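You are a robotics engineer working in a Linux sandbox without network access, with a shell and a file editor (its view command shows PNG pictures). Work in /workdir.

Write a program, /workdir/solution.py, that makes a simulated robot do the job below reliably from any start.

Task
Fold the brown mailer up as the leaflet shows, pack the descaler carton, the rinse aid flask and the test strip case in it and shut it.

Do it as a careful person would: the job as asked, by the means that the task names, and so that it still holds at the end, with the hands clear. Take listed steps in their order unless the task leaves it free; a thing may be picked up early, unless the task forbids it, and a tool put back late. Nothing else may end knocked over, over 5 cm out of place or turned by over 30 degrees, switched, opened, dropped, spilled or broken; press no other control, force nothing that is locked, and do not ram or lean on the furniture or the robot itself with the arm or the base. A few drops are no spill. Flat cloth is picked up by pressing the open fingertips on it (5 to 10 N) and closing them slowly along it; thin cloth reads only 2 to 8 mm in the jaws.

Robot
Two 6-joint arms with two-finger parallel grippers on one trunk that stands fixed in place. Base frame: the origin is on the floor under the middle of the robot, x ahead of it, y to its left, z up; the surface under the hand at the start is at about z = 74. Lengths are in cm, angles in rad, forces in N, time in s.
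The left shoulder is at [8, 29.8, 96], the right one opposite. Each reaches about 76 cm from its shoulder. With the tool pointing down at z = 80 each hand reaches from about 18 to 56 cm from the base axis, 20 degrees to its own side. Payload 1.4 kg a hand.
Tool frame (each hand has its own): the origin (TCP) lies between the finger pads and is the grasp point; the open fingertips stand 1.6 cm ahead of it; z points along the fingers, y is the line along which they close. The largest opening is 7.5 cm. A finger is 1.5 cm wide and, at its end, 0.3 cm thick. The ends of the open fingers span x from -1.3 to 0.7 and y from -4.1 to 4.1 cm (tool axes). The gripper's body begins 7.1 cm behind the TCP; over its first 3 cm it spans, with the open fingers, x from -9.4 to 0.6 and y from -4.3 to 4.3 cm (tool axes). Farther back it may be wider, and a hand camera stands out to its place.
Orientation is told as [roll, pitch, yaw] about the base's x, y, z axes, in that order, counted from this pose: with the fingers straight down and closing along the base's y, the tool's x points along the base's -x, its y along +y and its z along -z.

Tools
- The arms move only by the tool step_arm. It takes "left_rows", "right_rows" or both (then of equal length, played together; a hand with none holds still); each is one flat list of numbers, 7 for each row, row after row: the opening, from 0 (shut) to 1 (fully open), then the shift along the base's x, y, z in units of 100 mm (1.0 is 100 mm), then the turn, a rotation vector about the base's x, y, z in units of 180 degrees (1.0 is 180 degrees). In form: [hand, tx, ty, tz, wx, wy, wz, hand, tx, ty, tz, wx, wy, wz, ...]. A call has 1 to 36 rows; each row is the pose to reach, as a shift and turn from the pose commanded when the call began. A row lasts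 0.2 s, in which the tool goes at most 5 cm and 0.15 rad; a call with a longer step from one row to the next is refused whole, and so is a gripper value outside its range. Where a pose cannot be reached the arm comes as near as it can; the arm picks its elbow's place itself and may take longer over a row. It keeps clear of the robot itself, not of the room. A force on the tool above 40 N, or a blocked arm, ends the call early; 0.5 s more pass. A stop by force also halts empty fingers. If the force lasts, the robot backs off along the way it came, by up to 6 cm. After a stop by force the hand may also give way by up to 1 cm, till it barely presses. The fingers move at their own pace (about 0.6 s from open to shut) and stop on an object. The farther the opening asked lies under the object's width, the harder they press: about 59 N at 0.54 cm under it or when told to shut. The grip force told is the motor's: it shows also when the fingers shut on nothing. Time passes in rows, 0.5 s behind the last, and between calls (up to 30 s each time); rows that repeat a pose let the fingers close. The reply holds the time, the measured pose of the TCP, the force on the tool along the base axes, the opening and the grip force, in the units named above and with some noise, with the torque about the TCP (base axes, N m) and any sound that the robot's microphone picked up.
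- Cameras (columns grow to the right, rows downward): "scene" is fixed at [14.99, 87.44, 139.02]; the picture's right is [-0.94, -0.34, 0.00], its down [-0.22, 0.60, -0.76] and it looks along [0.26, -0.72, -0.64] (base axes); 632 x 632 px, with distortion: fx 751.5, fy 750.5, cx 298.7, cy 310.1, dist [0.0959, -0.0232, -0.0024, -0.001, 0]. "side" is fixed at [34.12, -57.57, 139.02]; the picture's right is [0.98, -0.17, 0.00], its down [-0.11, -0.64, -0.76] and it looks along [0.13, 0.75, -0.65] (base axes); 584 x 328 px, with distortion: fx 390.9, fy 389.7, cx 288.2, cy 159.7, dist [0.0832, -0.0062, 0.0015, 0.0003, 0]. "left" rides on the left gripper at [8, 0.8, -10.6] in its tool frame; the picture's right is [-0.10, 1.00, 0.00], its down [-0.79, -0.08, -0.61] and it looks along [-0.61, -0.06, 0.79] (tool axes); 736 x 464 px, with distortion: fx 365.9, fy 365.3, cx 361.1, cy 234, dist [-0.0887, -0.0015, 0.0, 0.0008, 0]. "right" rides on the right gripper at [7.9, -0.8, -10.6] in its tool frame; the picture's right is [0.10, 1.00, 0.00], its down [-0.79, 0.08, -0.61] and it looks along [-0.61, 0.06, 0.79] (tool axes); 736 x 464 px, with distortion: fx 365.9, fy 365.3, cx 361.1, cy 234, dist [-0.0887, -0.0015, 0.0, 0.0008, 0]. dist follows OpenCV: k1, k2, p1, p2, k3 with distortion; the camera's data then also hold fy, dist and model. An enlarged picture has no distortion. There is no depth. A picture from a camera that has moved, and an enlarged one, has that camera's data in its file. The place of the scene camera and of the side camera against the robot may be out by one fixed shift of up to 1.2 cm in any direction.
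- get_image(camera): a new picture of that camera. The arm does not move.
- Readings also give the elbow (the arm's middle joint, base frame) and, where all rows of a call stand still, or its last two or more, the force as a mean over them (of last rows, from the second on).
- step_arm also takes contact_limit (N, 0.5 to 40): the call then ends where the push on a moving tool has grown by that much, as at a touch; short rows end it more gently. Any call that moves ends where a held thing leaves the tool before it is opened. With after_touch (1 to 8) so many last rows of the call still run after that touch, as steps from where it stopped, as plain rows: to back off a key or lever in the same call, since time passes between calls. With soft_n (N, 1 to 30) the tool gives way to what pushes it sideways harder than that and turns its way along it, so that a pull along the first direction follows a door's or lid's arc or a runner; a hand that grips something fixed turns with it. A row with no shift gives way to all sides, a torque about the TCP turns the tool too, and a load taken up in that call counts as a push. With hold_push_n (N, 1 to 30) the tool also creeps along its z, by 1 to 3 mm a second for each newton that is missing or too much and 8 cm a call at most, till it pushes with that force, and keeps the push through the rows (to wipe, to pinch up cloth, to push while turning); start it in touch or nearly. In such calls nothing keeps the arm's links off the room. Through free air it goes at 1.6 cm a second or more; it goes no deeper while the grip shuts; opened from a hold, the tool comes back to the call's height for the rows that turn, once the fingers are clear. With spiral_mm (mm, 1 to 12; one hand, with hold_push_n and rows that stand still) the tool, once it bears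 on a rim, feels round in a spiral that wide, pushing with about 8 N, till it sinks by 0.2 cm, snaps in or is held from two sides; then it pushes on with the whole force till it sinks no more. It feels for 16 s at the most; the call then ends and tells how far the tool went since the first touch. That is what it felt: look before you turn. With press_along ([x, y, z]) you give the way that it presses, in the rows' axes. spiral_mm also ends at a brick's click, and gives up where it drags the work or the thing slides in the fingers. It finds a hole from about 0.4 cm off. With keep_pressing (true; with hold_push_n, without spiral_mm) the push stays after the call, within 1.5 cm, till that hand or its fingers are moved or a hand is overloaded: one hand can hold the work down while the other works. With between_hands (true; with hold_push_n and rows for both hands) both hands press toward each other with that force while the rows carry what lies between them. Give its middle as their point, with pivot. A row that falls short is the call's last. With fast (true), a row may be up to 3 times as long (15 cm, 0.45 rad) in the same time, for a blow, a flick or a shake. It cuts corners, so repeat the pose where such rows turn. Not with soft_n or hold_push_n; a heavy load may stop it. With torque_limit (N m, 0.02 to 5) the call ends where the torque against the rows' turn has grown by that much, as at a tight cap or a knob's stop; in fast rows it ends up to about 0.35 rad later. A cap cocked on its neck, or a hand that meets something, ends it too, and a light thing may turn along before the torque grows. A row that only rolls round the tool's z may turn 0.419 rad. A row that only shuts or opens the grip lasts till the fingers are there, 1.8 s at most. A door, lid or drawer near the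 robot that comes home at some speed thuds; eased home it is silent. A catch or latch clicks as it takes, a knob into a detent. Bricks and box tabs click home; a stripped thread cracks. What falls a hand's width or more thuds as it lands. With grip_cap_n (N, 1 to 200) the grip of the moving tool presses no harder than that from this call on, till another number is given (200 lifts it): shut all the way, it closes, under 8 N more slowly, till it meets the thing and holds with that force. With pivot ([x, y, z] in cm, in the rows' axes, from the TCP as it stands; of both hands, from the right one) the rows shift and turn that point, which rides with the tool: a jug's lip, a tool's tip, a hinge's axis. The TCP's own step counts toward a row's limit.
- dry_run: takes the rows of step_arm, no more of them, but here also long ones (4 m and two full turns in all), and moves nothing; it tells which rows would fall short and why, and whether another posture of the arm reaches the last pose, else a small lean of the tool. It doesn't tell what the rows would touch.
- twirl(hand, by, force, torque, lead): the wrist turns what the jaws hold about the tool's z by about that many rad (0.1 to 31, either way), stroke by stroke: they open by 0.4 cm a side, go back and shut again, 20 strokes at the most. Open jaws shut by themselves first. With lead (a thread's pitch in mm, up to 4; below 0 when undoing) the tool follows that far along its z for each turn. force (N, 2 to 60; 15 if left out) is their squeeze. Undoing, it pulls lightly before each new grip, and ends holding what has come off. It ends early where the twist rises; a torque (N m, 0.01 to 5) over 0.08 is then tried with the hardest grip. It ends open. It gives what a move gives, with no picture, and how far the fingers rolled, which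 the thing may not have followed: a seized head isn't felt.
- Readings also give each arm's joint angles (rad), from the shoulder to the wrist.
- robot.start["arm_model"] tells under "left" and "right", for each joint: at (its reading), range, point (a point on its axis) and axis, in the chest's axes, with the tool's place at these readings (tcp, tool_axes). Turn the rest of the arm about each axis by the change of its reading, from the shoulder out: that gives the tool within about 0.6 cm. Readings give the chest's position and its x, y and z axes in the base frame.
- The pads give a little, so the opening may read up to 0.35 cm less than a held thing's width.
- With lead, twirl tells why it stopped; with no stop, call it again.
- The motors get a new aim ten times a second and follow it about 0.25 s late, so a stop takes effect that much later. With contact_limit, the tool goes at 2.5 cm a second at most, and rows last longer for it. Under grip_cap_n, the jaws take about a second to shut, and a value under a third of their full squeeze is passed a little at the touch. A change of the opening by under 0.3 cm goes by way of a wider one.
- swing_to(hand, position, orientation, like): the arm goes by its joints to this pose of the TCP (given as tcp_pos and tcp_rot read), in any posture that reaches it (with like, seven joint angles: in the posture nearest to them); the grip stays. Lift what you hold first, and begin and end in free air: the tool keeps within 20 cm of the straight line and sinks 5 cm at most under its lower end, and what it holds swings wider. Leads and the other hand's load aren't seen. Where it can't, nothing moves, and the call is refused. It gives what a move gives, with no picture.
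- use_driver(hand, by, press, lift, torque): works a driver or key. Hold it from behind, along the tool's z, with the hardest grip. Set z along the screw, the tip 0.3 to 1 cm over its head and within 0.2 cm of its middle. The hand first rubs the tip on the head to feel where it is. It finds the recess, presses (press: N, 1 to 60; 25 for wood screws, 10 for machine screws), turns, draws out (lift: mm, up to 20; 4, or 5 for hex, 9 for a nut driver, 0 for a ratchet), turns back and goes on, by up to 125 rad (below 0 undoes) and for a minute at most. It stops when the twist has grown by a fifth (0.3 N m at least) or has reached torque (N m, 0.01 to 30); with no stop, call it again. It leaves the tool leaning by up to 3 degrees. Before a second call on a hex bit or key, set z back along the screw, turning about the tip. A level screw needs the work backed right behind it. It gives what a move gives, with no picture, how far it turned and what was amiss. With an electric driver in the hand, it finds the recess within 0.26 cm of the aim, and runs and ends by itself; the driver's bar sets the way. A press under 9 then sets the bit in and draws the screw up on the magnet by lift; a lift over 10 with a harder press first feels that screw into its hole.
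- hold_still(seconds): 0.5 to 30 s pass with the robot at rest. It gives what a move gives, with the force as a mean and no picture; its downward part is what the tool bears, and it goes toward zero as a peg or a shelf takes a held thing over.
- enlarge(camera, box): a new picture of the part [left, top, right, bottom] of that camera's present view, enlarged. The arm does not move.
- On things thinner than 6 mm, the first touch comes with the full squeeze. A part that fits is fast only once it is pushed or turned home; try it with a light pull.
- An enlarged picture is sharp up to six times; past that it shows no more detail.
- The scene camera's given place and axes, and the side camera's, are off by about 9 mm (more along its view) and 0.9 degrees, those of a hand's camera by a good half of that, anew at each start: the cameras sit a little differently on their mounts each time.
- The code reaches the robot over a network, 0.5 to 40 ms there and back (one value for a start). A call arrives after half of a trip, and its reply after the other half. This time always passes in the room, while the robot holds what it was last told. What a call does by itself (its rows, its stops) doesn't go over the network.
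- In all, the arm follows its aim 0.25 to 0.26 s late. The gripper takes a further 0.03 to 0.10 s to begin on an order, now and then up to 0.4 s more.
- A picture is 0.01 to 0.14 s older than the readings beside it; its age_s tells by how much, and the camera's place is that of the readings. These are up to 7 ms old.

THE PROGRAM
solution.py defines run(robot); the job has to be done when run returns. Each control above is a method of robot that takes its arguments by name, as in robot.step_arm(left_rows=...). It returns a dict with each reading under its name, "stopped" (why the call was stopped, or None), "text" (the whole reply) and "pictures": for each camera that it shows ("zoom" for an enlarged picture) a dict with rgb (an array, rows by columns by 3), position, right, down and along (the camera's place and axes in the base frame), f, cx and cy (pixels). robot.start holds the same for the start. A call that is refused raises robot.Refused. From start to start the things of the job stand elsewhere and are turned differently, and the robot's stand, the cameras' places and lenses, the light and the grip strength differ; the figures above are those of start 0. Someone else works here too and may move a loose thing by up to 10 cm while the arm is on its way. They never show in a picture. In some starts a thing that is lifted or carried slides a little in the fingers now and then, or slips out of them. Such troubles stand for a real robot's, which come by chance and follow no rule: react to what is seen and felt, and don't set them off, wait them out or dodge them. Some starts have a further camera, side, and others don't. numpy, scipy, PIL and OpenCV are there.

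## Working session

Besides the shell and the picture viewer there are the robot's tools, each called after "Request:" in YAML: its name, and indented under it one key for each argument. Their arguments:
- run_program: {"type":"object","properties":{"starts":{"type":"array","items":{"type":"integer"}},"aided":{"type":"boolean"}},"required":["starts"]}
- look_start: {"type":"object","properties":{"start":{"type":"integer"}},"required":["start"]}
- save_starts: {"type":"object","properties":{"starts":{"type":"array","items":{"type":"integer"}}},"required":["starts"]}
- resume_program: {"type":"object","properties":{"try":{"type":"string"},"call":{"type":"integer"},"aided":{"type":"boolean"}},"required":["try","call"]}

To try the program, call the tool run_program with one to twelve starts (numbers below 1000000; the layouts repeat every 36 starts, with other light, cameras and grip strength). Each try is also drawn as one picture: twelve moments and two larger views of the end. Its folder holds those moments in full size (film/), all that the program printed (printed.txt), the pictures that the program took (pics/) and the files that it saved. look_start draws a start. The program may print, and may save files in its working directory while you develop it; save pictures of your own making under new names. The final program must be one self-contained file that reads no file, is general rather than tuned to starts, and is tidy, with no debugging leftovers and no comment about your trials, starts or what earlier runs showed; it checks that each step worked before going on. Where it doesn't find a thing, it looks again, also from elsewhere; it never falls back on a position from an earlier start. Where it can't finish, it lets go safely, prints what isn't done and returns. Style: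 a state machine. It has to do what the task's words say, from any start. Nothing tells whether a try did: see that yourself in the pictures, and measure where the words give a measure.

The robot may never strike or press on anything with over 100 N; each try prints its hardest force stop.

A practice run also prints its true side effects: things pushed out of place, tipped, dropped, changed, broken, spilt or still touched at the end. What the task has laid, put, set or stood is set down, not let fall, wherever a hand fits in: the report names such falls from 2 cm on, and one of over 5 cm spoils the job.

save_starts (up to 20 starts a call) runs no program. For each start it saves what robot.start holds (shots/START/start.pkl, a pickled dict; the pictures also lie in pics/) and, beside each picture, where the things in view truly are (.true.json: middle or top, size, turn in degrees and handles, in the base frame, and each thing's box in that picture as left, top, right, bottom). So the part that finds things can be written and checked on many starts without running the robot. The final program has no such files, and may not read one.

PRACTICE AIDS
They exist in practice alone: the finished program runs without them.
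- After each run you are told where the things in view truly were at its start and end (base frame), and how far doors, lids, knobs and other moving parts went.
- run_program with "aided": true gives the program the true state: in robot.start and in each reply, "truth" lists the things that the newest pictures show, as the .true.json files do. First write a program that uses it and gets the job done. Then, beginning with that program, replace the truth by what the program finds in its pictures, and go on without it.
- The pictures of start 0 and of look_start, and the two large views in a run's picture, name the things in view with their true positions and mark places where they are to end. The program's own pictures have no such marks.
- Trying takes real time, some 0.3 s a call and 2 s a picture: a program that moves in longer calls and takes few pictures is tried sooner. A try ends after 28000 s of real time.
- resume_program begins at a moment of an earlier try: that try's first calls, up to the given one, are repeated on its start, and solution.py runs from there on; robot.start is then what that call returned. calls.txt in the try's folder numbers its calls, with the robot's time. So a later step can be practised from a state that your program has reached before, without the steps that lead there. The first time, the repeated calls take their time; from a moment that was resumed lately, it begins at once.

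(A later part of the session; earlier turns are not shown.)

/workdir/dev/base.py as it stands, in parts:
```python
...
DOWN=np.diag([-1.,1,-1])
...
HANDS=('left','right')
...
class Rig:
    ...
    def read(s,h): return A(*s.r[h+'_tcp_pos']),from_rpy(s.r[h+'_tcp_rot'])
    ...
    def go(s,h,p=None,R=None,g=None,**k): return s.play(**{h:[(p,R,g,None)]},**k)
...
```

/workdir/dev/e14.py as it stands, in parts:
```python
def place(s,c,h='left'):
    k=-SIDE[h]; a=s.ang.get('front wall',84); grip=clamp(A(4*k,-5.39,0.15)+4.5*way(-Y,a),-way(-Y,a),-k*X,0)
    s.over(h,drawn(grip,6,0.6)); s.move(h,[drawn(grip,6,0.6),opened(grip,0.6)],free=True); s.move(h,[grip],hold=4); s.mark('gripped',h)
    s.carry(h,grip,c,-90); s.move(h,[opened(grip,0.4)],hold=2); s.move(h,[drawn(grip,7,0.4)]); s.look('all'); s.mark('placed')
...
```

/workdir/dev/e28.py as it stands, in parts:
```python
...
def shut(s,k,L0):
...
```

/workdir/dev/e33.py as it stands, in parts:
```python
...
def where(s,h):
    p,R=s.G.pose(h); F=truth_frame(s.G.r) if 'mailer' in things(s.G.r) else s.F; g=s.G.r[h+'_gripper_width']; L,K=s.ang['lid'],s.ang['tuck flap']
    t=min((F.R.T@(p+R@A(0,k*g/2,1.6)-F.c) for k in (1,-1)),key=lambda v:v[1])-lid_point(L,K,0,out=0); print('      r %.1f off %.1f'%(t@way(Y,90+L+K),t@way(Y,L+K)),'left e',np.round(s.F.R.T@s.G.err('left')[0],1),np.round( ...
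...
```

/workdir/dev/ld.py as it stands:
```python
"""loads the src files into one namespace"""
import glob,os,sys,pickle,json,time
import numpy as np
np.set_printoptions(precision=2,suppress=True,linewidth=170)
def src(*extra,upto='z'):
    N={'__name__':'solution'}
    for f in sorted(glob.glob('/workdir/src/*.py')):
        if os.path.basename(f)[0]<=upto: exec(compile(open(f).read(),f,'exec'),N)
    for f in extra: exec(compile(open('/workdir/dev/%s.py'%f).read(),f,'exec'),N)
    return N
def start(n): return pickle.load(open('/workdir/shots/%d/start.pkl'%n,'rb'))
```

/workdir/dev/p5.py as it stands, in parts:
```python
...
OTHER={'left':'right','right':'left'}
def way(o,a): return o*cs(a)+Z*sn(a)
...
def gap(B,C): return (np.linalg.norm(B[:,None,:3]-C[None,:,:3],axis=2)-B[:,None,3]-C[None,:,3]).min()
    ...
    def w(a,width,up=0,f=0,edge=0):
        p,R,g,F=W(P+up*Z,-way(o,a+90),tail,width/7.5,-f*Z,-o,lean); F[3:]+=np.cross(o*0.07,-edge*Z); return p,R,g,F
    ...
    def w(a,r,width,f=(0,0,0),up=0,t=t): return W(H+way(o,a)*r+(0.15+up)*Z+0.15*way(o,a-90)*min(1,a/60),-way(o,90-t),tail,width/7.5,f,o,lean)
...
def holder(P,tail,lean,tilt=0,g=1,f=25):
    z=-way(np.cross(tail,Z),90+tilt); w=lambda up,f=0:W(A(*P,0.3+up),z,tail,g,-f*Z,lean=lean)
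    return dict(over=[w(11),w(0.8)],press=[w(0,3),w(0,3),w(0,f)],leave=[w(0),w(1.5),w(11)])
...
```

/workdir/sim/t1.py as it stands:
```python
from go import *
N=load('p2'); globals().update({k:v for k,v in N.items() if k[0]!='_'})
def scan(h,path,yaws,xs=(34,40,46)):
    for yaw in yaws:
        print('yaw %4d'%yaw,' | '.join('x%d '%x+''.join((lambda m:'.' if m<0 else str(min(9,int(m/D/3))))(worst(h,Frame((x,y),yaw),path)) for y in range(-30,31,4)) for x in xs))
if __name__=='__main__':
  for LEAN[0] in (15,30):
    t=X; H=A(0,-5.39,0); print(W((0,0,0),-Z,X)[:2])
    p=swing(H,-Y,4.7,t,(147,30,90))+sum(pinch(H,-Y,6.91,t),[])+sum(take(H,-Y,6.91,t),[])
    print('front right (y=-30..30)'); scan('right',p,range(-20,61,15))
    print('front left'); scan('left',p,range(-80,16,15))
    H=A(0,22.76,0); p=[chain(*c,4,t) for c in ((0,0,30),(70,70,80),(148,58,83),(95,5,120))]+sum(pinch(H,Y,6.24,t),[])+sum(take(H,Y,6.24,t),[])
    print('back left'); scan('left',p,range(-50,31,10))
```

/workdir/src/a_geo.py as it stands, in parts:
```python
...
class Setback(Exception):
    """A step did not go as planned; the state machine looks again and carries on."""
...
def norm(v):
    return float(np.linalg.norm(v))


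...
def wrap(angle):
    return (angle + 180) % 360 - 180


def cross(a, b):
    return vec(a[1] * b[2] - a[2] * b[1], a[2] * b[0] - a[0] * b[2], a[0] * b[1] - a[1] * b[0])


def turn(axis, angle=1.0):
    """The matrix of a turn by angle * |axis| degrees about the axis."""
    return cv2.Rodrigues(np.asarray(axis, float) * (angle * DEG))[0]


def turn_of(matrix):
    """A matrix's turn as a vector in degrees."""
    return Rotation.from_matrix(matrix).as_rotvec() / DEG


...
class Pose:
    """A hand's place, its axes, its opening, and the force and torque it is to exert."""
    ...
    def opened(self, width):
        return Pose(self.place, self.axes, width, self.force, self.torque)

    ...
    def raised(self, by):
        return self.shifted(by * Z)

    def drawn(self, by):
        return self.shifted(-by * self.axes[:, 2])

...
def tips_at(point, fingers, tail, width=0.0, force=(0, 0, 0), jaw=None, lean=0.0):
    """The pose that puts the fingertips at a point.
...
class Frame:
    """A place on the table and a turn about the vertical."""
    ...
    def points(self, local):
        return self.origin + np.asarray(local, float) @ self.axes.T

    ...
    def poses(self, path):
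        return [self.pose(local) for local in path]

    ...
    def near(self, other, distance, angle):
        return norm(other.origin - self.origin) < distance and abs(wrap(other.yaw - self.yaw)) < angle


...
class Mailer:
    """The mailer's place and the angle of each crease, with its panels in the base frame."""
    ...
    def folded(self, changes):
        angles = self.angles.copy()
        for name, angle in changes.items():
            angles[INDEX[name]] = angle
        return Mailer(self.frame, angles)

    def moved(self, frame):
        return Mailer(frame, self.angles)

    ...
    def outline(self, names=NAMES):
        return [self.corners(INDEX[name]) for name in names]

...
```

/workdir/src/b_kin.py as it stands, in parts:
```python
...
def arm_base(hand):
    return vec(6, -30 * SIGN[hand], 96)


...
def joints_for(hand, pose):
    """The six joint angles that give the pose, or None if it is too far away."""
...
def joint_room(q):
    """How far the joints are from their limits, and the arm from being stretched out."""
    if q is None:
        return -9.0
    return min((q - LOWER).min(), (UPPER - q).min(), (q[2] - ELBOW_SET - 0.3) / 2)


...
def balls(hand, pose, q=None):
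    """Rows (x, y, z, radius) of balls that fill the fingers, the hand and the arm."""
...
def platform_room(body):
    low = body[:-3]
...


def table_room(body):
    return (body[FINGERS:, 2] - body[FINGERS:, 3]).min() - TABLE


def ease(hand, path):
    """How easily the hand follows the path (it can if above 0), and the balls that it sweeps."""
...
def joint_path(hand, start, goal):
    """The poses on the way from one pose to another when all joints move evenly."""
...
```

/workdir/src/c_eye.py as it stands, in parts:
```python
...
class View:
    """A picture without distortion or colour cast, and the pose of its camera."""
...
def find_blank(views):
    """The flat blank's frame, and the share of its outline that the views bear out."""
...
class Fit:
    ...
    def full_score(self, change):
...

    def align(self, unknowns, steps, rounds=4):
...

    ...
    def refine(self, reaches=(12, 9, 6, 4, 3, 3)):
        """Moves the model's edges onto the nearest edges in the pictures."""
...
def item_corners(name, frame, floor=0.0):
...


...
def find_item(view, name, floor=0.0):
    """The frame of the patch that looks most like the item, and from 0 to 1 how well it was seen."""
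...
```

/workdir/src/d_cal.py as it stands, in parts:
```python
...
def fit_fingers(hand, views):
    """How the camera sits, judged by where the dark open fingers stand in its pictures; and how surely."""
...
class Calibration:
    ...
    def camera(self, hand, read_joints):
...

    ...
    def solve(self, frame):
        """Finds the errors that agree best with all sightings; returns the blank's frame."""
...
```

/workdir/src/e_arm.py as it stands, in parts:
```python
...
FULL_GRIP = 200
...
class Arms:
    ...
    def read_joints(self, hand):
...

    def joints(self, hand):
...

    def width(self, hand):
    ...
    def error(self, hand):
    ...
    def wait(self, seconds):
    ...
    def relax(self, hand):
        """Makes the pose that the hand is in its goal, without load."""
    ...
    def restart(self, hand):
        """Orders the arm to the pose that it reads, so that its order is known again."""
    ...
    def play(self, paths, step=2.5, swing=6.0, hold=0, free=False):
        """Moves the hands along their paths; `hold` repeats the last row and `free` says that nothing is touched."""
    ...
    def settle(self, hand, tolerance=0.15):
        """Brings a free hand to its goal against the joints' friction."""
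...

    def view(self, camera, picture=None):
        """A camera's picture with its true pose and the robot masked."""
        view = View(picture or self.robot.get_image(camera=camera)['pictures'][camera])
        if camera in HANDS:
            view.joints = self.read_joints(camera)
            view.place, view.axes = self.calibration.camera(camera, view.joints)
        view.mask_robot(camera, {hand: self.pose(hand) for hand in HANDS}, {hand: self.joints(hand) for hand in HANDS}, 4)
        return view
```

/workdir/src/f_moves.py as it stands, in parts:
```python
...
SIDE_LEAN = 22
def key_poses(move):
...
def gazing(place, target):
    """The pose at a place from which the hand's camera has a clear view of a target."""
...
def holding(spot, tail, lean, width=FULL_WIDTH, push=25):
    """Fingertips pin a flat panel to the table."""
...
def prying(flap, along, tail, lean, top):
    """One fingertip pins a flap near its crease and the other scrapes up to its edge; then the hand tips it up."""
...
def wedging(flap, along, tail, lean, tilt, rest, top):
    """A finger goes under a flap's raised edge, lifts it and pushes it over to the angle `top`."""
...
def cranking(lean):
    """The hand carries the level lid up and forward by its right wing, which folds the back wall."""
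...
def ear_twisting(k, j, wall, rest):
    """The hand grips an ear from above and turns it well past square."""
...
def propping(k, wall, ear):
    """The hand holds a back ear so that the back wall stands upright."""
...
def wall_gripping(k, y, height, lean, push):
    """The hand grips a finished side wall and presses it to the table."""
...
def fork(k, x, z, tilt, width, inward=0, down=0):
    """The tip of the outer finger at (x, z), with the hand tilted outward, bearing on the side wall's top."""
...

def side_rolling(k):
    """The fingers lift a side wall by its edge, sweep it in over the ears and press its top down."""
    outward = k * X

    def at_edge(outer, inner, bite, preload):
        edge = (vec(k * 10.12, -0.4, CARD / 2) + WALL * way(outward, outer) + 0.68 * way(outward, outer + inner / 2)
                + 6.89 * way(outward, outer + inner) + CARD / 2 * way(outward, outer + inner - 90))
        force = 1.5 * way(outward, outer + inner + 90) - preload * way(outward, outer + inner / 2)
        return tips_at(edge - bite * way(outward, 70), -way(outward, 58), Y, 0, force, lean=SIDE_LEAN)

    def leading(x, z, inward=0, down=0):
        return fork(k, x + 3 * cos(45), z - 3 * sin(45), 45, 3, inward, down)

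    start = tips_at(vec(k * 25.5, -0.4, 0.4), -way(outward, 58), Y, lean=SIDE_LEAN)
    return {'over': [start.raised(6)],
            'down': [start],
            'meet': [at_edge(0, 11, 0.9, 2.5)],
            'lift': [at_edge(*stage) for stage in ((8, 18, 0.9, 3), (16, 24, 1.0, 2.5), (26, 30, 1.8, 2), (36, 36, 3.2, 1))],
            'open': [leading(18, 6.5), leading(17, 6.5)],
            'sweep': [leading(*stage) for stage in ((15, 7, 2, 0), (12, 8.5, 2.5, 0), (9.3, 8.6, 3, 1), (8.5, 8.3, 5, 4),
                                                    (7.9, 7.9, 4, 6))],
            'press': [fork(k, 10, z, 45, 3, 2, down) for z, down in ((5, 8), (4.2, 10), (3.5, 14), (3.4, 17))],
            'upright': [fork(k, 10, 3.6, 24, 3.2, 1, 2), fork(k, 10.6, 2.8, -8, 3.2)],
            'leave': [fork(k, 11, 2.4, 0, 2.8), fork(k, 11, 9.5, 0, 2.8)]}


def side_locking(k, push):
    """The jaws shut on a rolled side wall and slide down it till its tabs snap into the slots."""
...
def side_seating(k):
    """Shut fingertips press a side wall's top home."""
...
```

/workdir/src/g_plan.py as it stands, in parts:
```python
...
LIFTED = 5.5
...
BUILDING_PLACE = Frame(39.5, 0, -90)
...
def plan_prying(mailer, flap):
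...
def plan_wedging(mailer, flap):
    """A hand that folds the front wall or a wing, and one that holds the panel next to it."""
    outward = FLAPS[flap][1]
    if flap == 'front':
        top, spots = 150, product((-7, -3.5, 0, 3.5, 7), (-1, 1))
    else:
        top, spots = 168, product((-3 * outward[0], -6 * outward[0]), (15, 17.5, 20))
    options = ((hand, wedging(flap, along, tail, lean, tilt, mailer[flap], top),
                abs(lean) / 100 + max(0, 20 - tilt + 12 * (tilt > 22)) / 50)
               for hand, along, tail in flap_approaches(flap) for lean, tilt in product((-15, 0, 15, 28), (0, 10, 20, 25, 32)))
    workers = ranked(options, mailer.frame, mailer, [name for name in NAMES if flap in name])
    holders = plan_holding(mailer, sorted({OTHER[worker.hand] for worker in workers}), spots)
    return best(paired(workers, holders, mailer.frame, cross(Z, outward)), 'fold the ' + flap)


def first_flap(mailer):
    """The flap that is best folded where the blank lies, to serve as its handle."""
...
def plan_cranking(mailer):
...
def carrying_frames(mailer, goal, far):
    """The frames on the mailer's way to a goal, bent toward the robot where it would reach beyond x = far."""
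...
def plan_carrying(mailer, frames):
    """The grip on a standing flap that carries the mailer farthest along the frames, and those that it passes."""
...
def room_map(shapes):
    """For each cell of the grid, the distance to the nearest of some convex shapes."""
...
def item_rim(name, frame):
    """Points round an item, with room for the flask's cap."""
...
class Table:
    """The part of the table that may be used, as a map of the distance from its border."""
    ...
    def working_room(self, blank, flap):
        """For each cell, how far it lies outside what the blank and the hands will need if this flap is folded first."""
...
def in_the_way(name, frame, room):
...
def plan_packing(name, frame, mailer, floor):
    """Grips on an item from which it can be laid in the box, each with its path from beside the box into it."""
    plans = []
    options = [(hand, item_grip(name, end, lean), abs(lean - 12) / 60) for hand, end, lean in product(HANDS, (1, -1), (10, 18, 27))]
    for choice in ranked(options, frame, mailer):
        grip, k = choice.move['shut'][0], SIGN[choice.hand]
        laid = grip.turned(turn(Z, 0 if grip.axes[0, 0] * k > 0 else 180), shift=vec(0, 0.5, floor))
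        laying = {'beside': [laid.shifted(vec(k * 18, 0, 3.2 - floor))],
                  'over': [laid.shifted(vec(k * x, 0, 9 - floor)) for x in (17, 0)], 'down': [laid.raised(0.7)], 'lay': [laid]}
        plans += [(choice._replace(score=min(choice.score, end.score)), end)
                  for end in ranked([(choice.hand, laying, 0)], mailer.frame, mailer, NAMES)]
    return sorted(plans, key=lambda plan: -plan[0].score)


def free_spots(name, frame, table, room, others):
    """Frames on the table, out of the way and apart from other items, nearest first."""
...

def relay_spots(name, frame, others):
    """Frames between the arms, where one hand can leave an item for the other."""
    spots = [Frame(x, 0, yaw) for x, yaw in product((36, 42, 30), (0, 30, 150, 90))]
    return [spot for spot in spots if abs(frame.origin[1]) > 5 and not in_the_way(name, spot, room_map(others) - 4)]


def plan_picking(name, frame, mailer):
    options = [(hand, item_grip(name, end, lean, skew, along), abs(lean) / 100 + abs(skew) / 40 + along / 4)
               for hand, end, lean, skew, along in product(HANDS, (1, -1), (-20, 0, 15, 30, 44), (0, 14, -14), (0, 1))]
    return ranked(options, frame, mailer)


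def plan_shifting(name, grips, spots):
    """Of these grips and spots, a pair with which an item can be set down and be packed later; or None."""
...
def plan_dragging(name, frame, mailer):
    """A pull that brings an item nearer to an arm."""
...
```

```bash
cd /workdir; sed -i 's/product((-3 \* outward\[0\], -6 \* outward\[0\]), (15, 17.5, 20))/product(vec(-3, -5.5, -7.8) * outward[0], (14.5, 17.5, 20))/' src/g_plan.py; sim/run /tmp/t1.py 29 20 1
cat > src/h_crew.py <<'E'

# ---------------------------------------------------------- moving and looking

LOOKOUTS = ((30, 24, 100), (28, 34, 99), (25, 44, 98), (22, 52, 100))


def locate(views, guess, shapes, reach):
    """The fit of the mailer to the views.

    `shapes` are the crease angles that it may have by now; `reach` is how far it may have slid.
    """
    def fitted(mailer, slide, loose):
        creases = np.where(np.abs(mailer.angles) > 1, 2.5, 0.3)
        creases[[INDEX[name] for name in loose]] = 10
        return Fit(views, mailer, vec(1, 1, 3) * slide, creases, [0.05, 0.05, 0.05, 0.12, 0.12, 0.12])

    loose = sorted({name for shape in shapes for name in shape})
    fit = fitted(guess, reach, loose)
    fit.align([0, 1, 2], vec(0.4, 0.4, 1.5) * reach, 3)
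    fit.refine()
    if shapes:
        placed = fit.mailer()
        chosen = max((placed.folded(shape) for shape in shapes), key=lambda mailer: fitted(mailer, 1, ()).full_score(0 * fit.change))
        fit = fitted(chosen, 1, loose)
        fit.refine((8, 6, 4, 3, 3))
    return fit


class Crew(Arms):
    """Takes the hands round the mailer and keeps track of it."""

    def __init__(self, robot):
        super().__init__(robot)
        self.mailer = None
        self.shapes = []
        self.releases = {}
        self.laden = None

    def body(self, hand):
        return balls(hand, self.pose(hand), self.joints(hand))

    def clearances(self, hand, pose, other):
        q = joints_for(hand, pose)
        if joint_room(q) < -0.02:
            return np.full(6, -99.0)
        body = balls(hand, pose, q)
        load = [(*(pose.place + pose.axes @ vec(x, 0, 1)), 3) for x in (-2.5, 2.5) if hand == self.laden]
        return vec(self.mailer.room(np.vstack([body, *load])), gap(body, other) - 2.8, platform_room(body) - 0.3,
                   table_room(body) - 2, pose.place[2] - TABLE - 4.5, 60 - (body[:, 0] + body[:, 3]).max())

    def route(self, hand, goal):
        """A path through free air to the goal, or None."""
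        start, other = self.goal(hand), self.body(OTHER[hand])
        if joint_room(joints_for(hand, goal)) < 0:
            return None
        needed = np.minimum(1.5, np.minimum(*(self.clearances(hand, pose, other) for pose in (start, goal))) - 0.3)
        needed[1] = max(needed[1], 0)
        home = Pose(vec(32, -26 * SIGN[hand], 99), DOWN, goal.width)
        for via, height in product(([], [home]), (0, 84, 88, 93, 98, 104)):
            first, last = (pose.raised(max(0, height - pose.place[2])) for pose in (start, goal))
            stops = [stop for stop in (start, first, *via, last, goal) if joint_room(joints_for(hand, stop)) > -0.02]
            path = [pose for a, b in zip(stops, stops[1:]) if norm(a.place - b.place) > 0.01 for pose in joint_path(hand, a, b)]
            if all((self.clearances(hand, pose, other) >= needed).all() for pose in path):
                return path or [goal]
        return None

    def reach(self, hand, goal):
        path = self.route(hand, goal)
        if path is None and OTHER[hand] not in self.releases:
            self.park(OTHER[hand], LOOKOUTS[2:])
            path = self.route(hand, goal)
        if path is None:
            raise Setback(f'the {hand} hand finds no way')
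        self.play({hand: path}, step=4.4, swing=7.7, hold=1, free=True)

    def park(self, hand, places=LOOKOUTS, avoid=None):
        """Takes a hand to a place from which it sees the mailer, clear of some balls."""
        for x, y, z in places:
            pose = gazing(vec(x, -y * SIGN[hand], z), self.mailer.frame.points((0, 5, 0)))
            if ease(hand, [pose])[0] > 0 and (avoid is None or gap(balls(hand, pose), avoid) > 6):
                if norm(self.goal(hand).place - pose.place) < 1 and norm(turn_of(self.goal(hand).axes @ pose.axes.T)) < 15:
                    return
                path = self.route(hand, pose)
                if path:
                    self.play({hand: path}, step=4.4, swing=7.7, hold=1, free=True)
                    return

    def park_both(self):
        for hand in sorted(HANDS, key=lambda hand: self.goal(hand).place[2], reverse=True):
            self.park(hand)

    def look(self, cameras, reach=1.0):
        """Brings the mailer's pose and creases up to date."""
        views = [self.view(camera) for camera in cameras]
        for each in (reach, 3 * reach, 9 * reach):
            fit = locate(views, self.mailer, self.shapes, each)
            if fit.share > 0.55:
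                self.mailer, self.shapes = fit.mailer(), []
                return
        raise Setback('the mailer is not seen clearly')

    def expect(self, changes, *others):
        """Notes the crease angles that a step should leave, and those that it may leave if it fails."""
        self.mailer = self.mailer.folded(changes)
        self.shapes = [changes, *others] * bool(others)

    def do(self, hand, path, **manner):
        self.play({hand: self.mailer.frame.poses(path)}, **manner)

    def go_over(self, hand, move, frame):
        if OTHER[hand] not in self.releases:
            swept = np.vstack([balls(hand, pose) for pose in frame.poses(key_poses(move)) if joints_for(hand, pose) is not None])
            if gap(self.body(OTHER[hand]), swept) < 6:
                self.park(OTHER[hand], avoid=swept)
        self.reach(hand, frame.pose(move['over'][0]))

    def begin(self, hand, move):
        """Takes the hand over the place of a move, looks once more and goes down."""
        planned = self.mailer.frame
        self.go_over(hand, move, planned)
        self.look([hand])
        if not self.mailer.frame.near(planned, 2.5, 7):
            raise Setback('the mailer lies elsewhere now')
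        self.releases[hand] = self.mailer.frame.poses(move['over'][::-1])
        self.do(hand, move['over'] + move['down'], hold=1, free=True)
        self.settle(hand)

    def hold(self, hand, move):
        """Sets a hand to hold the mailer till it is told to let go."""
        self.begin(hand, move)
        self.releases[hand] = self.mailer.frame.poses(move['leave'])
        if 'shut' in move:
            self.shut_on(hand, move['shut'])
        self.do(hand, move['press'], step=0.4 if 'shut' not in move else 1)

    def shut_on(self, hand, path):
        self.do(hand, path, hold=3)
        if self.width(hand) < 0.08:
            raise Setback(f'the {hand} hand has missed the card')

    def let_go(self, hand, path=None):
        """Takes the hand off the mailer, along this path or the one that was kept for it."""
        kept = self.releases.pop(hand)
        self.arm[hand].cap, self.arm[hand].bias = FULL_GRIP, np.zeros(6)
        self.play({hand: self.mailer.frame.poses(path) if path else kept}, step=1.5)
E
cat > src/i_job.py <<'E'

# ------------------------------------------------------------- state machine

SURVEY = ((-85, 9, 22), (-45, 20, 24), (0, 7, 21), (0, 24, 22), (45, 16, 26), (85, 9, 22), (-20, 14, 28), (20, 28, 18))
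SEARCH = (((30, 30, 98), (42, 38)), ((36, 26, 100), (60, 26)), ((24, 36, 102), (30, 42)), ((34, 14, 100), (52, 8)),
          ((24, 18, 102), (28, 18)))
STANDING = {'front': 72, 'right wing': 86, 'left wing': 86, 'back': 66}
VISITS = {'inspect': 150, 'recover': 25, 'carry': 12, 'pry': 7}
ITEM_GRIP = 25


def lone(name, angles):
    return [{name: angle} for angle in angles]


def side_shape(side, outer, top, inner):
    return {side + ' outer': outer, side + ' top': top, side + ' inner': inner}


class Job(Crew):
    """The states.  Each is a method that returns the next state, or nothing to have the work inspected."""

    def __init__(self, robot):
        super().__init__(robot)
        self.table = self.needed_room = None
        self.items, self.packed, self.locked = {}, [], set()
        self.visits = Counter()

    def work(self):
        state = ('survey',)
        while state != ('done',):
            self.visits[state] += 1
            if self.visits[state] > VISITS.get(state[0], 5):
                return self.give_up(state)
            try:
                state = getattr(self, state[0])(*state[1:]) or ('inspect',)
            except Setback as setback:
                print(f'{" ".join(state)}: {setback}')
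                state = ('recover',)
        print('The mailer is packed and shut.')

    def recover(self):
        """Gets both hands off the work."""
        if self.laden:
            self.set_down(self.laden)
        for hand in reversed(list(self.releases)):
            pose = self.pose(hand).opened(min(FULL_WIDTH, self.width(hand) + 2))
            self.releases.pop(hand)
            self.arm[hand].cap = FULL_GRIP
            self.play({hand: [pose, pose, pose.drawn(3), pose.drawn(5).raised(4)]}, step=1.5)
        return ('survey',) if self.table is None else None

    def give_up(self, state):
        try:
            self.recover()
            if self.mailer:
                self.park_both()
        except Setback as setback:
            print(setback)
        left = [name for name in ITEMS if name not in self.packed]
        print(f'Not done: the step "{" ".join(state)}" keeps failing.', f'Not packed: {", ".join(left)}.' * bool(left),
              'The mailer is not shut.')

    def inspect(self):
        """Looks at the work with both hands and names the next state."""
        self.park_both()
        self.look(HANDS, 1.5)
        return self.next_state()

    def next_state(self):
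        mailer = self.mailer
        if mailer['back'] < STANDING['back'] and not self.locked:
            for name, frame in self.items.items():
                if in_the_way(name, frame, self.needed_room):
                    return 'shift', name
            if mailer['back'] < 10 and not mailer.frame.near(self.table.flat_place, 2.5, 7):
                return self.raising(first_flap(mailer)) or ('carry',)
            return self.raising('right wing') or self.raising('left wing') or ('crank',)
        if not mailer.frame.near(BUILDING_PLACE, 2.2, 6):
            return 'carry',
        if not self.locked and self.raising('front'):
            return self.raising('front')
        for side in ('right', 'left'):
            if mailer[side + ' outer'] < 20 and min(mailer[side + ' front ear'], mailer[side + ' back ear']) < 70:
                return 'twist_ears', side
        for side in ('right', 'left'):
            if side not in self.locked:
                return ('pry', side + ' inner') if mailer[side + ' inner'] < LIFTED else ('roll', side)
        for name in ITEMS:
            if name not in self.packed:
                return 'pack', name
        return 'shut_lid',

    def raising(self, flap):
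        """The state that takes a flap further toward standing, if it does not stand."""
        if self.mailer[flap] < STANDING[flap]:
            return ('pry' if self.mailer[flap] < LIFTED else 'fold'), flap
        return None

    def survey(self):
        """Finds the blank and the items, and measures the errors of the arms and their cameras against the blank."""
        for hand in HANDS:
            self.restart(hand)
        views = [self.view(camera) for camera in ('scene', *HANDS)]
        for hand, view in zip(HANDS, views[1:]):
            self.calibration.fingers[hand] = fit_fingers(hand, [view])
            self.calibration.mounts[hand] = self.calibration.fingers[hand][0]
        fit = Fit(views, Mailer(find_blank(views)[0]), (2, 2, 4), np.zeros(len(NAMES)), (1, 1, 1, 2, 2, 3))
        fit.refine((16, 12, 9, 6, 4))
        self.mailer = fit.mailer()
        self.calibration.sightings, views = [], views[:1]
        for hand in HANDS:
            self.park(OTHER[hand], LOOKOUTS[1:])
            views += self.sight_blank(hand)
        self.mailer = Mailer(self.calibration.solve(self.mailer.frame))
        for hand in HANDS:
            self.relax(hand)
        for view in views[1:]:
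            view.place, view.axes = self.calibration.camera(view.hand, view.joints)
        self.park_both()
        self.note_items(views[1:])
        for name in ITEMS:
            views += [] if name in self.items else self.search(name)
        self.table = Table(views, self.mailer.outline() + [item_corners(name, frame) for name, frame in self.items.items()])
        self.needed_room = self.table.working_room(self.mailer, first_flap(self.mailer))

    def sight_blank(self, hand):
        """Takes pictures of the blank from several sides for the calibration."""
        target = self.mailer.frame.points((0, 6, 0))
        target[0] = min(target[0], 46)
        ahead, views = (target - arm_base(hand)) * (1, 1, 0), []
        for swing, back, up in SURVEY:
            pose = gazing(target - back * turn(Z, swing) @ ahead / norm(ahead) + up * Z, target)
            if len(views) < 6 and ease(hand, [pose])[0] > 0.2 and self.route(hand, pose):
                self.reach(hand, pose)
                view = self.view(hand)
                fit = Fit([view], self.mailer, np.zeros(3), np.zeros(len(NAMES)), (2, 2, 1, 3, 3, 5))
                fit.align(Fit.CAMERAS + np.array([0, 1, 2, 5]), (2, 2, 1, 4))
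                fit.refine()
                if fit.share > 0.6:
                    self.calibration.add(hand, view.joints, fit)
                    views.append(view)
        if len(views) < 4:
            raise Setback(f'the {hand} hand has seen too little of the blank')
        return views

    def note_items(self, views, names=ITEMS):
        for name in names:
            frame, quality = max((find_item(view, name) for view in views), key=lambda sighting: sighting[1])
            if quality > 0.55:
                self.items[name] = frame

    def search(self, name):
        """Looks over the table till an item is seen; returns the views that it took."""
        self.items.pop(name, None)
        views = []
        for hand, ((x, y, z), (far, aside)) in product(HANDS if name.endswith('flask') else HANDS[::-1], SEARCH):
            k = -SIGN[hand]
            self.reach(hand, gazing(vec(x, k * y, z), vec(far, k * aside, TABLE)))
            views.append(self.view(hand))
            self.note_items(views[-1:], [each for each in ITEMS if each not in self.items and each not in self.packed])
            if name in self.items:
                return views
        raise Setback(f'the {name} is nowhere to be seen')

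    def pry(self, flap):
        """Bends a flat flap so far that its edge stays off the table."""
        _, hand, move, _ = plan_prying(self.mailer, flap)
        self.begin(hand, move)
        self.expect({flap: 10}, *lone(flap, (0, 5, 15, 22)))
        self.do(hand, move['press'], step=0.4, hold=1)
        self.arm[hand].cap = 13
        self.do(hand, move['close'], hold=4)
        self.do(hand, move['lift'], step=2, hold=8)
        self.let_go(hand, move['leave'])

    def fold(self, flap):
        """Folds the front wall or a wing well past square, so that it stays standing."""
        (_, hand, move, swept), holder = plan_wedging(self.mailer, flap)
        self.hold(holder.hand, holder.move)
        self.begin(hand, move)
        self.expect({flap: 84 if flap == 'front' else 102}, *lone(flap, range(0, 112, 8)))
        self.do(hand, move['meet'], step=0.5, hold=1)
        self.do(hand, move['fold'], step=1)
        self.wait(10 if flap == 'front' else 6)
        self.let_go(hand, move['back'] + move['leave'])
        self.let_go(holder.hand)

    def carry(self):
        """Takes the mailer by a standing flap to the place where the next steps are done."""
        goal = BUILDING_PLACE if self.mailer['back'] > 10 else self.table.flat_place
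        (_, hand, move, _), frames = plan_carrying(self.mailer, carrying_frames(self.mailer, goal, self.table.far))
        self.go_over(hand, move, self.mailer.frame)
        self.park(OTHER[hand], avoid=ease(hand, [frame.pose(move['shut'][0]) for frame in frames])[1])
        self.begin(hand, move)
        self.shut_on(hand, move['shut'])
        grip = move['shut'][0]
        self.play({hand: [frame.pose(grip.raised(0.4)) for frame in [self.mailer.frame] + frames[1:]] + [frames[-1].pose(grip)]},
                  swing=7.4, hold=1)
        self.mailer = self.mailer.moved(frames[-1])
        self.settle(hand)
        self.let_go(hand, move['leave'])

    def crank(self):
        """Folds the back wall."""
        (_, hand, move, _), holder = plan_cranking(self.mailer)
        self.hold(holder.hand, holder.move)
        self.begin(hand, move)
        self.shut_on(hand, move['shut'])
        self.expect({'back': 77, 'lid': -86}, *({'back': angle, 'lid': -angle * 1.1} for angle in range(0, 90, 10)))
        self.do(hand, move['raise_wall'], step=1)
        self.let_go(holder.hand)
        self.park(holder.hand)
        self.do(hand, move['fold'], step=1)
        self.wait(10)
        self.do(hand, move['back'], step=1)
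        self.let_go(hand, move['leave'])

    def twist_ears(self, side):
        """Turns the two ears of one side in."""
        k = SIGN[side]
        self.hold(OTHER[side], holding((-k * 20.5, 0), -k * X, -10))
        for j, wall in ((1, 'back'), (-1, 'front')):
            ear = f'{side} {wall} ear'
            if self.mailer[ear] < 70:
                move = ear_twisting(k, j, self.mailer[wall], self.mailer[ear])
                self.begin(side, move)
                self.shut_on(side, move['shut'])
                self.expect({ear: 90}, *lone(ear, range(0, 110, 12)))
                self.do(side, move['fold'], swing=7.4)
                self.wait(6.5 + 1.5 * j)
                self.do(side, move['back'], swing=7.4)
                self.let_go(side, move['leave'])
        self.let_go(OTHER[side])

    def roll(self, side):
        """Rolls a side wall over the ears and presses its tabs into the slots."""
        k, other = SIGN[side], OTHER[side]
        if other in self.locked:
            self.hold(other, wall_gripping(-k, 0, 4, SIDE_LEAN, 12))
        else:
            self.hold(other, propping(-k, self.mailer['back'], self.mailer[other + ' back ear']))
            self.expect({'back': 90})
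        move = side_rolling(k, self.mailer[side + ' outer'] > 25)
        self.begin(side, move)
        self.expect(side_shape(side, 90, 90, 90), *(side_shape(side, *shape) for shape in (
            (0, 0, 0), (0, 0, 12), (20, 10, 25), (35, 20, 45), (51, 25, 72), (51, 55, 60), (88, 69, 109))))
        self.do(side, move['meet'], step=0.5, hold=1)
        self.do(side, move['sweep'] + move['press'], step=1)
        self.wait(6)
        self.do(side, move['upright'])
        clicks, lock = self.clicks, side_locking(k, 14)
        self.do(side, lock['shut'], hold=2)
        self.arm[side].cap = 12
        self.do(side, lock['loosen'], hold=2)
        self.do(side, lock['slide'], step=0.3)
        self.let_go(side, lock['open'] + move['leave'])
        seat = side_seating(k)
        self.do(side, seat['over'] + seat['down'], hold=2, free=True)
        self.settle(side)
        self.do(side, seat['press'], step=0.4, hold=2)
        self.do(side, seat['leave'], hold=1)
        if self.clicks > clicks:
            self.locked.add(side)
        self.let_go(other)

    def over_item(self, name, hand, move):
        """Takes the hand over an item, looks once more and goes down; returns the item's frame."""
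        planned = self.items[name]
        self.go_over(hand, move, planned)
        frame, quality = find_item(self.view(hand), name)
        if quality < 0.4:
            self.search(name)
            raise Setback(f'the {name} was not under the hand')
        self.items[name] = Frame(*frame.origin[:2], planned.yaw + wrap(2 * (frame.yaw - planned.yaw)) / 2)
        if not self.items[name].near(planned, 2.5, 15):
            raise Setback(f'the {name} lies elsewhere now')
        self.releases[hand] = self.items[name].poses(move['over'])
        self.play({hand: self.items[name].poses(move['over'] + move['down'])}, step=2, hold=1, free=True)
        self.settle(hand)
        return self.items[name]

    def pick(self, name, hand, move):
        grip = self.over_item(name, hand, move).pose(move['shut'][0])
        self.arm[hand].cap = ITEM_GRIP
        self.play({hand: [grip]}, hold=6)
        self.laden = hand
        self.check_load(name, hand)
        self.play({hand: [grip.raised(3.2)]}, step=1.2)
        self.check_load(name, hand)

    def check_load(self, name, hand):
        if abs(self.width(hand) - ITEMS[name][0][1]) > 0.9:
            raise Setback(f'the {name} is not in the jaws')

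    def set_down(self, hand):
        """Lowers what the jaws hold till it bears on something, and lets go."""
        while self.width(hand) > 1 and self.error(hand)[2] > -0.35 and self.goal(hand).place[2] > TABLE + 1.3:
            self.play({hand: [self.goal(hand).raised(-0.5)]})
        pose = self.goal(hand).opened(min(FULL_WIDTH, self.width(hand) + 0.9))
        self.arm[hand].cap, self.laden = FULL_GRIP, None
        self.releases.pop(hand, None)
        self.play({hand: [pose] * 4 + [pose.raised(max(7, TABLE + 11.5 - pose.place[2]))]}, step=1.5)

    def shift(self, name):
        """Puts an item where it is out of the way and can be packed from, or drags it nearer."""
        frame, built = self.items[name], self.mailer['back'] > 10
        others = [item_rim(other, place) for other, place in self.items.items() if other != name]
        room = room_map(self.mailer.outline()) - 4 if built else self.needed_room
        grips = plan_picking(name, frame, self.mailer)
        plan = plan_shifting(name, grips, free_spots(name, frame, self.table, room, others))
        if plan is None:
            _, hand, move, _ = plan_dragging(name, frame, self.mailer)
            frame = self.over_item(name, hand, move)
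            self.play({hand: frame.poses(move['pull'])}, step=1.2)
            self.releases[hand] = frame.poses(move['leave'])
            self.let_go(hand)
            self.items[name] = Frame(*frame.points(move['pull'][-1].place - move['down'][-1].place)[:2], frame.yaw)
            self.note_items([self.view(hand)], [name])
            return
        (_, hand, move, _), spot = plan
        self.pick(name, hand, move)
        grip = spot.pose(move['shut'][0])
        self.reach(hand, grip.raised(3.2))
        self.check_load(name, hand)
        self.play({hand: [grip.raised(0.3)]}, step=1, hold=1, free=True)
        self.items[name] = spot
        self.set_down(hand)

    def pack(self, name):
        """Lays an item in the box, on those that are there already."""
        floor = CARD + sum(ITEMS[each][0][2] for each in self.packed)
        plans = plan_packing(name, self.items[name], self.mailer, floor)
        if not plans:
            return 'shift', name
        (_, hand, move, _), (_, _, laying, _) = plans[0]
        self.pick(name, hand, move)
        self.go_over(hand, {'over': laying['beside'] + laying['over']}, self.mailer.frame)
        self.check_load(name, hand)
        self.do(hand, laying['over'], step=2, hold=1, free=True)
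        self.settle(hand)
        self.check_load(name, hand)
        self.do(hand, laying['down'], step=1, hold=1, free=True)
        self.set_down(hand)
        self.packed.append(name)
        del self.items[name]

    def shut_lid(self):
        return 'done',


def run(robot):
    Job(robot).work()
E
python3 - <<'E'
p='/workdir/src/g_plan.py'; s=open(p).read()
a=s.index('def relay_spots'); b=s.index('def plan_picking'); s=s[:a]+s[b:]
s=s.replace("'down': [laid.raised(0.7)], 'lay': [laid]}","'down': [laid.raised(0.3)]}")
open(p,'w').write(s)
p='/workdir/src/e_arm.py'; s=open(p).read()
s=s.replace("""    def view(self, camera, picture=None):""","""    def view(self, camera):""").replace("View(picture or self.robot","View(self.robot").replace("view.joints = self.read_joints(camera)","view.hand, view.joints = camera, self.read_joints(camera)")
open(p,'w').write(s)
p='/workdir/src/f_moves.py'; s=open(p).read()
s=s.replace('''def side_rolling(k):
    """The fingers lift a side wall by its edge, sweep it in over the ears and press its top down."""''','''def side_rolling(k, risen):
    """The fingers lift a side wall by its edge unless it has risen, sweep it in over the ears and press its top down."""''')
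a=s.index("    start = tips_at(vec(k * 25.5"); b=s.index("            'press': [fork(k, 10, z, 45")
s=s[:a]+'''    start = leading(21, 6.5) if risen else tips_at(vec(k * 25.5, -0.4, 0.4), -way(outward, 58), Y, lean=SIDE_LEAN)
    lift = [at_edge(*stage) for stage in ((8, 18, 0.9, 3), (16, 24, 1.0, 2.5), (26, 30, 1.8, 2), (36, 36, 3.2, 1))]
    return {'over': [start.raised(6)],
            'down': [start],
            'meet': [start if risen else at_edge(0, 11, 0.9, 2.5)],
            'sweep': lift * (not risen) + [leading(*stage) for stage in (
                (18, 6.5), (17, 6.5), (15, 7, 2, 0), (12, 8.5, 2.5, 0), (9.3, 8.6, 3, 1), (8.5, 8.3, 5, 4), (7.9, 7.9, 4, 6))],
'''+s[b:]
open(p,'w').write(s)
E
cat > /tmp/t4.py <<'E'
from ld import *
N=src(); 
O={}
for f in 'base p5 e14 e16 e26'.split():
    t=open('/workdir/dev/%s.py'%f).read(); exec(t,O)
globals().update(N)
def cmp(tag,old,new):
    if len(old)!=len(new): print(tag,'len',len(old),len(new)); old=[old[0],old[-1]]; new=[new[0],new[-1]]
    d=np.array([[norm(p-n.place),norm(turn_of(R@n.axes.T)),abs(g*7.5-n.width),norm(w[:3]-n.force),norm(w[3:]-n.torque)] for (p,R,g,w),n in zip(old,new)])
    print('%-22s'%tag,d.max(0))
for flap,on in (('front','front wall'),('right wing','right lid wing'),('left inner','left inner wall')):
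    H,o,L,k=O['FLAP'][on]; n=np.cross(Z,o); a=O['pry'](H+3.5*n,o,L,n,12,30); b=prying(flap,3.5,n,12,30)
    cmp('pry over',a['over'],b['over']+b['down'])
    for p in ('press','close','lift','leave'): cmp('pry '+p,a[p],b[p])
    if 'inner' in flap: continue
    for t in (20,32):
        a=O['wedge'](H,o,L,n,15,t,150,k); b=wedging(flap,0,n,15,t,10,150); cmp('wedge over',a['over'],b['over']+b['down']); cmp('meet',a['meet'],b['meet']); cmp('fold',a['fold'][-1:],b['fold'][-1:]); cmp('back',a['back'],b['back'])
for k,j in product((1,-1),(1,-1)):
    a=O['ear'](k,j,80); b=ear_twisting(k,j,80,0); cmp('ear over',a['over'],b['over']+b['down'])
    for p in ('shut','fold','back'): cmp('ear '+p,a[p],b[p])
a=O['roll'](-1); b=side_rolling(-1,False); cmp('roll',a['over']+a['meet']+a['lift'],b['over']+b['down']+b['meet']+b['sweep'][:4])
g=O['clamp'](O['A'](8.72,16.3,2.0),-Z,Y,24); b=cranking(24)
cmp('crank',[O['crank_at'](g,*st) for st in ((15,0,0),(30,0,0),(50,0,0),(70,0,2),(90,0,4),(100,2,6),(110,4,9))],b['raise_wall'])
cmp('fork',[O['fork'](-1,10,3.5,45,3,(-2,0,-14))],b and side_rolling(-1,False)['press'][2:3])
E
sim/run /tmp/t4.py | awk '!s[$0]++' | head -60
```

```text
29 xf38 t>r d>l R:r0.8,l0.7/0.8 cr-0.0 F:r0.9,l0.8/1.0 cl1.0 L:l-0.2,l0.7/0.8 B:1.0/0.8 | r0.9 l0.7 l1.0 15s
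20 xf38 F:l0.8,r0.7/1.0 cl1.0 R:r-0.2,r0.7/0.8 L:l-0.2,l0.7/0.8 B:1.0/0.8 | drag test r1.0 r1.0 l0.1 9s
 1 xf32 d>r L:l0.6,l1.0/0.8 cl0.4 R:r0.5,r0.9/0.9 B:0.3/0.5 cr0.0 F:l0.9,l0.7/0.9 | r1.0 r1.0 l1.0 7s
pry over               [0. 0. 0. 0. 0.]
pry press              [0. 0. 0. 0. 0.]
pry close              [0. 0. 0. 0. 0.]
pry lift               [0. 0. 0. 0. 0.]
pry leave              [0. 0. 0. 0. 0.]
wedge over             [0.25 0.   0.   0.   0.  ]
meet                   [0. 0. 0. 0. 0.]
fold                   [0.   0.   0.   0.01 0.  ]
back                   [0.   0.   0.   0.01 0.  ]
meet                   [0.   0.   0.   0.01 0.  ]
fold                   [0.   0.   0.   0.05 0.  ]
back                   [0.   0.   0.   0.05 0.  ]
ear over               [0.   0.   0.02 0.   0.  ]
ear shut               [0. 0. 0. 0. 0.]
ear fold               [0. 0. 0. 0. 0.]
ear back               [0. 0. 0. 0. 0.]
ear over               [0.03 0.   0.02 0.   0.  ]
roll                   [0. 0. 0. 0. 0.]
crank                  [0.   0.   0.   1.3  0.08]
fork                   [0. 0. 0. 0. 0.]
```

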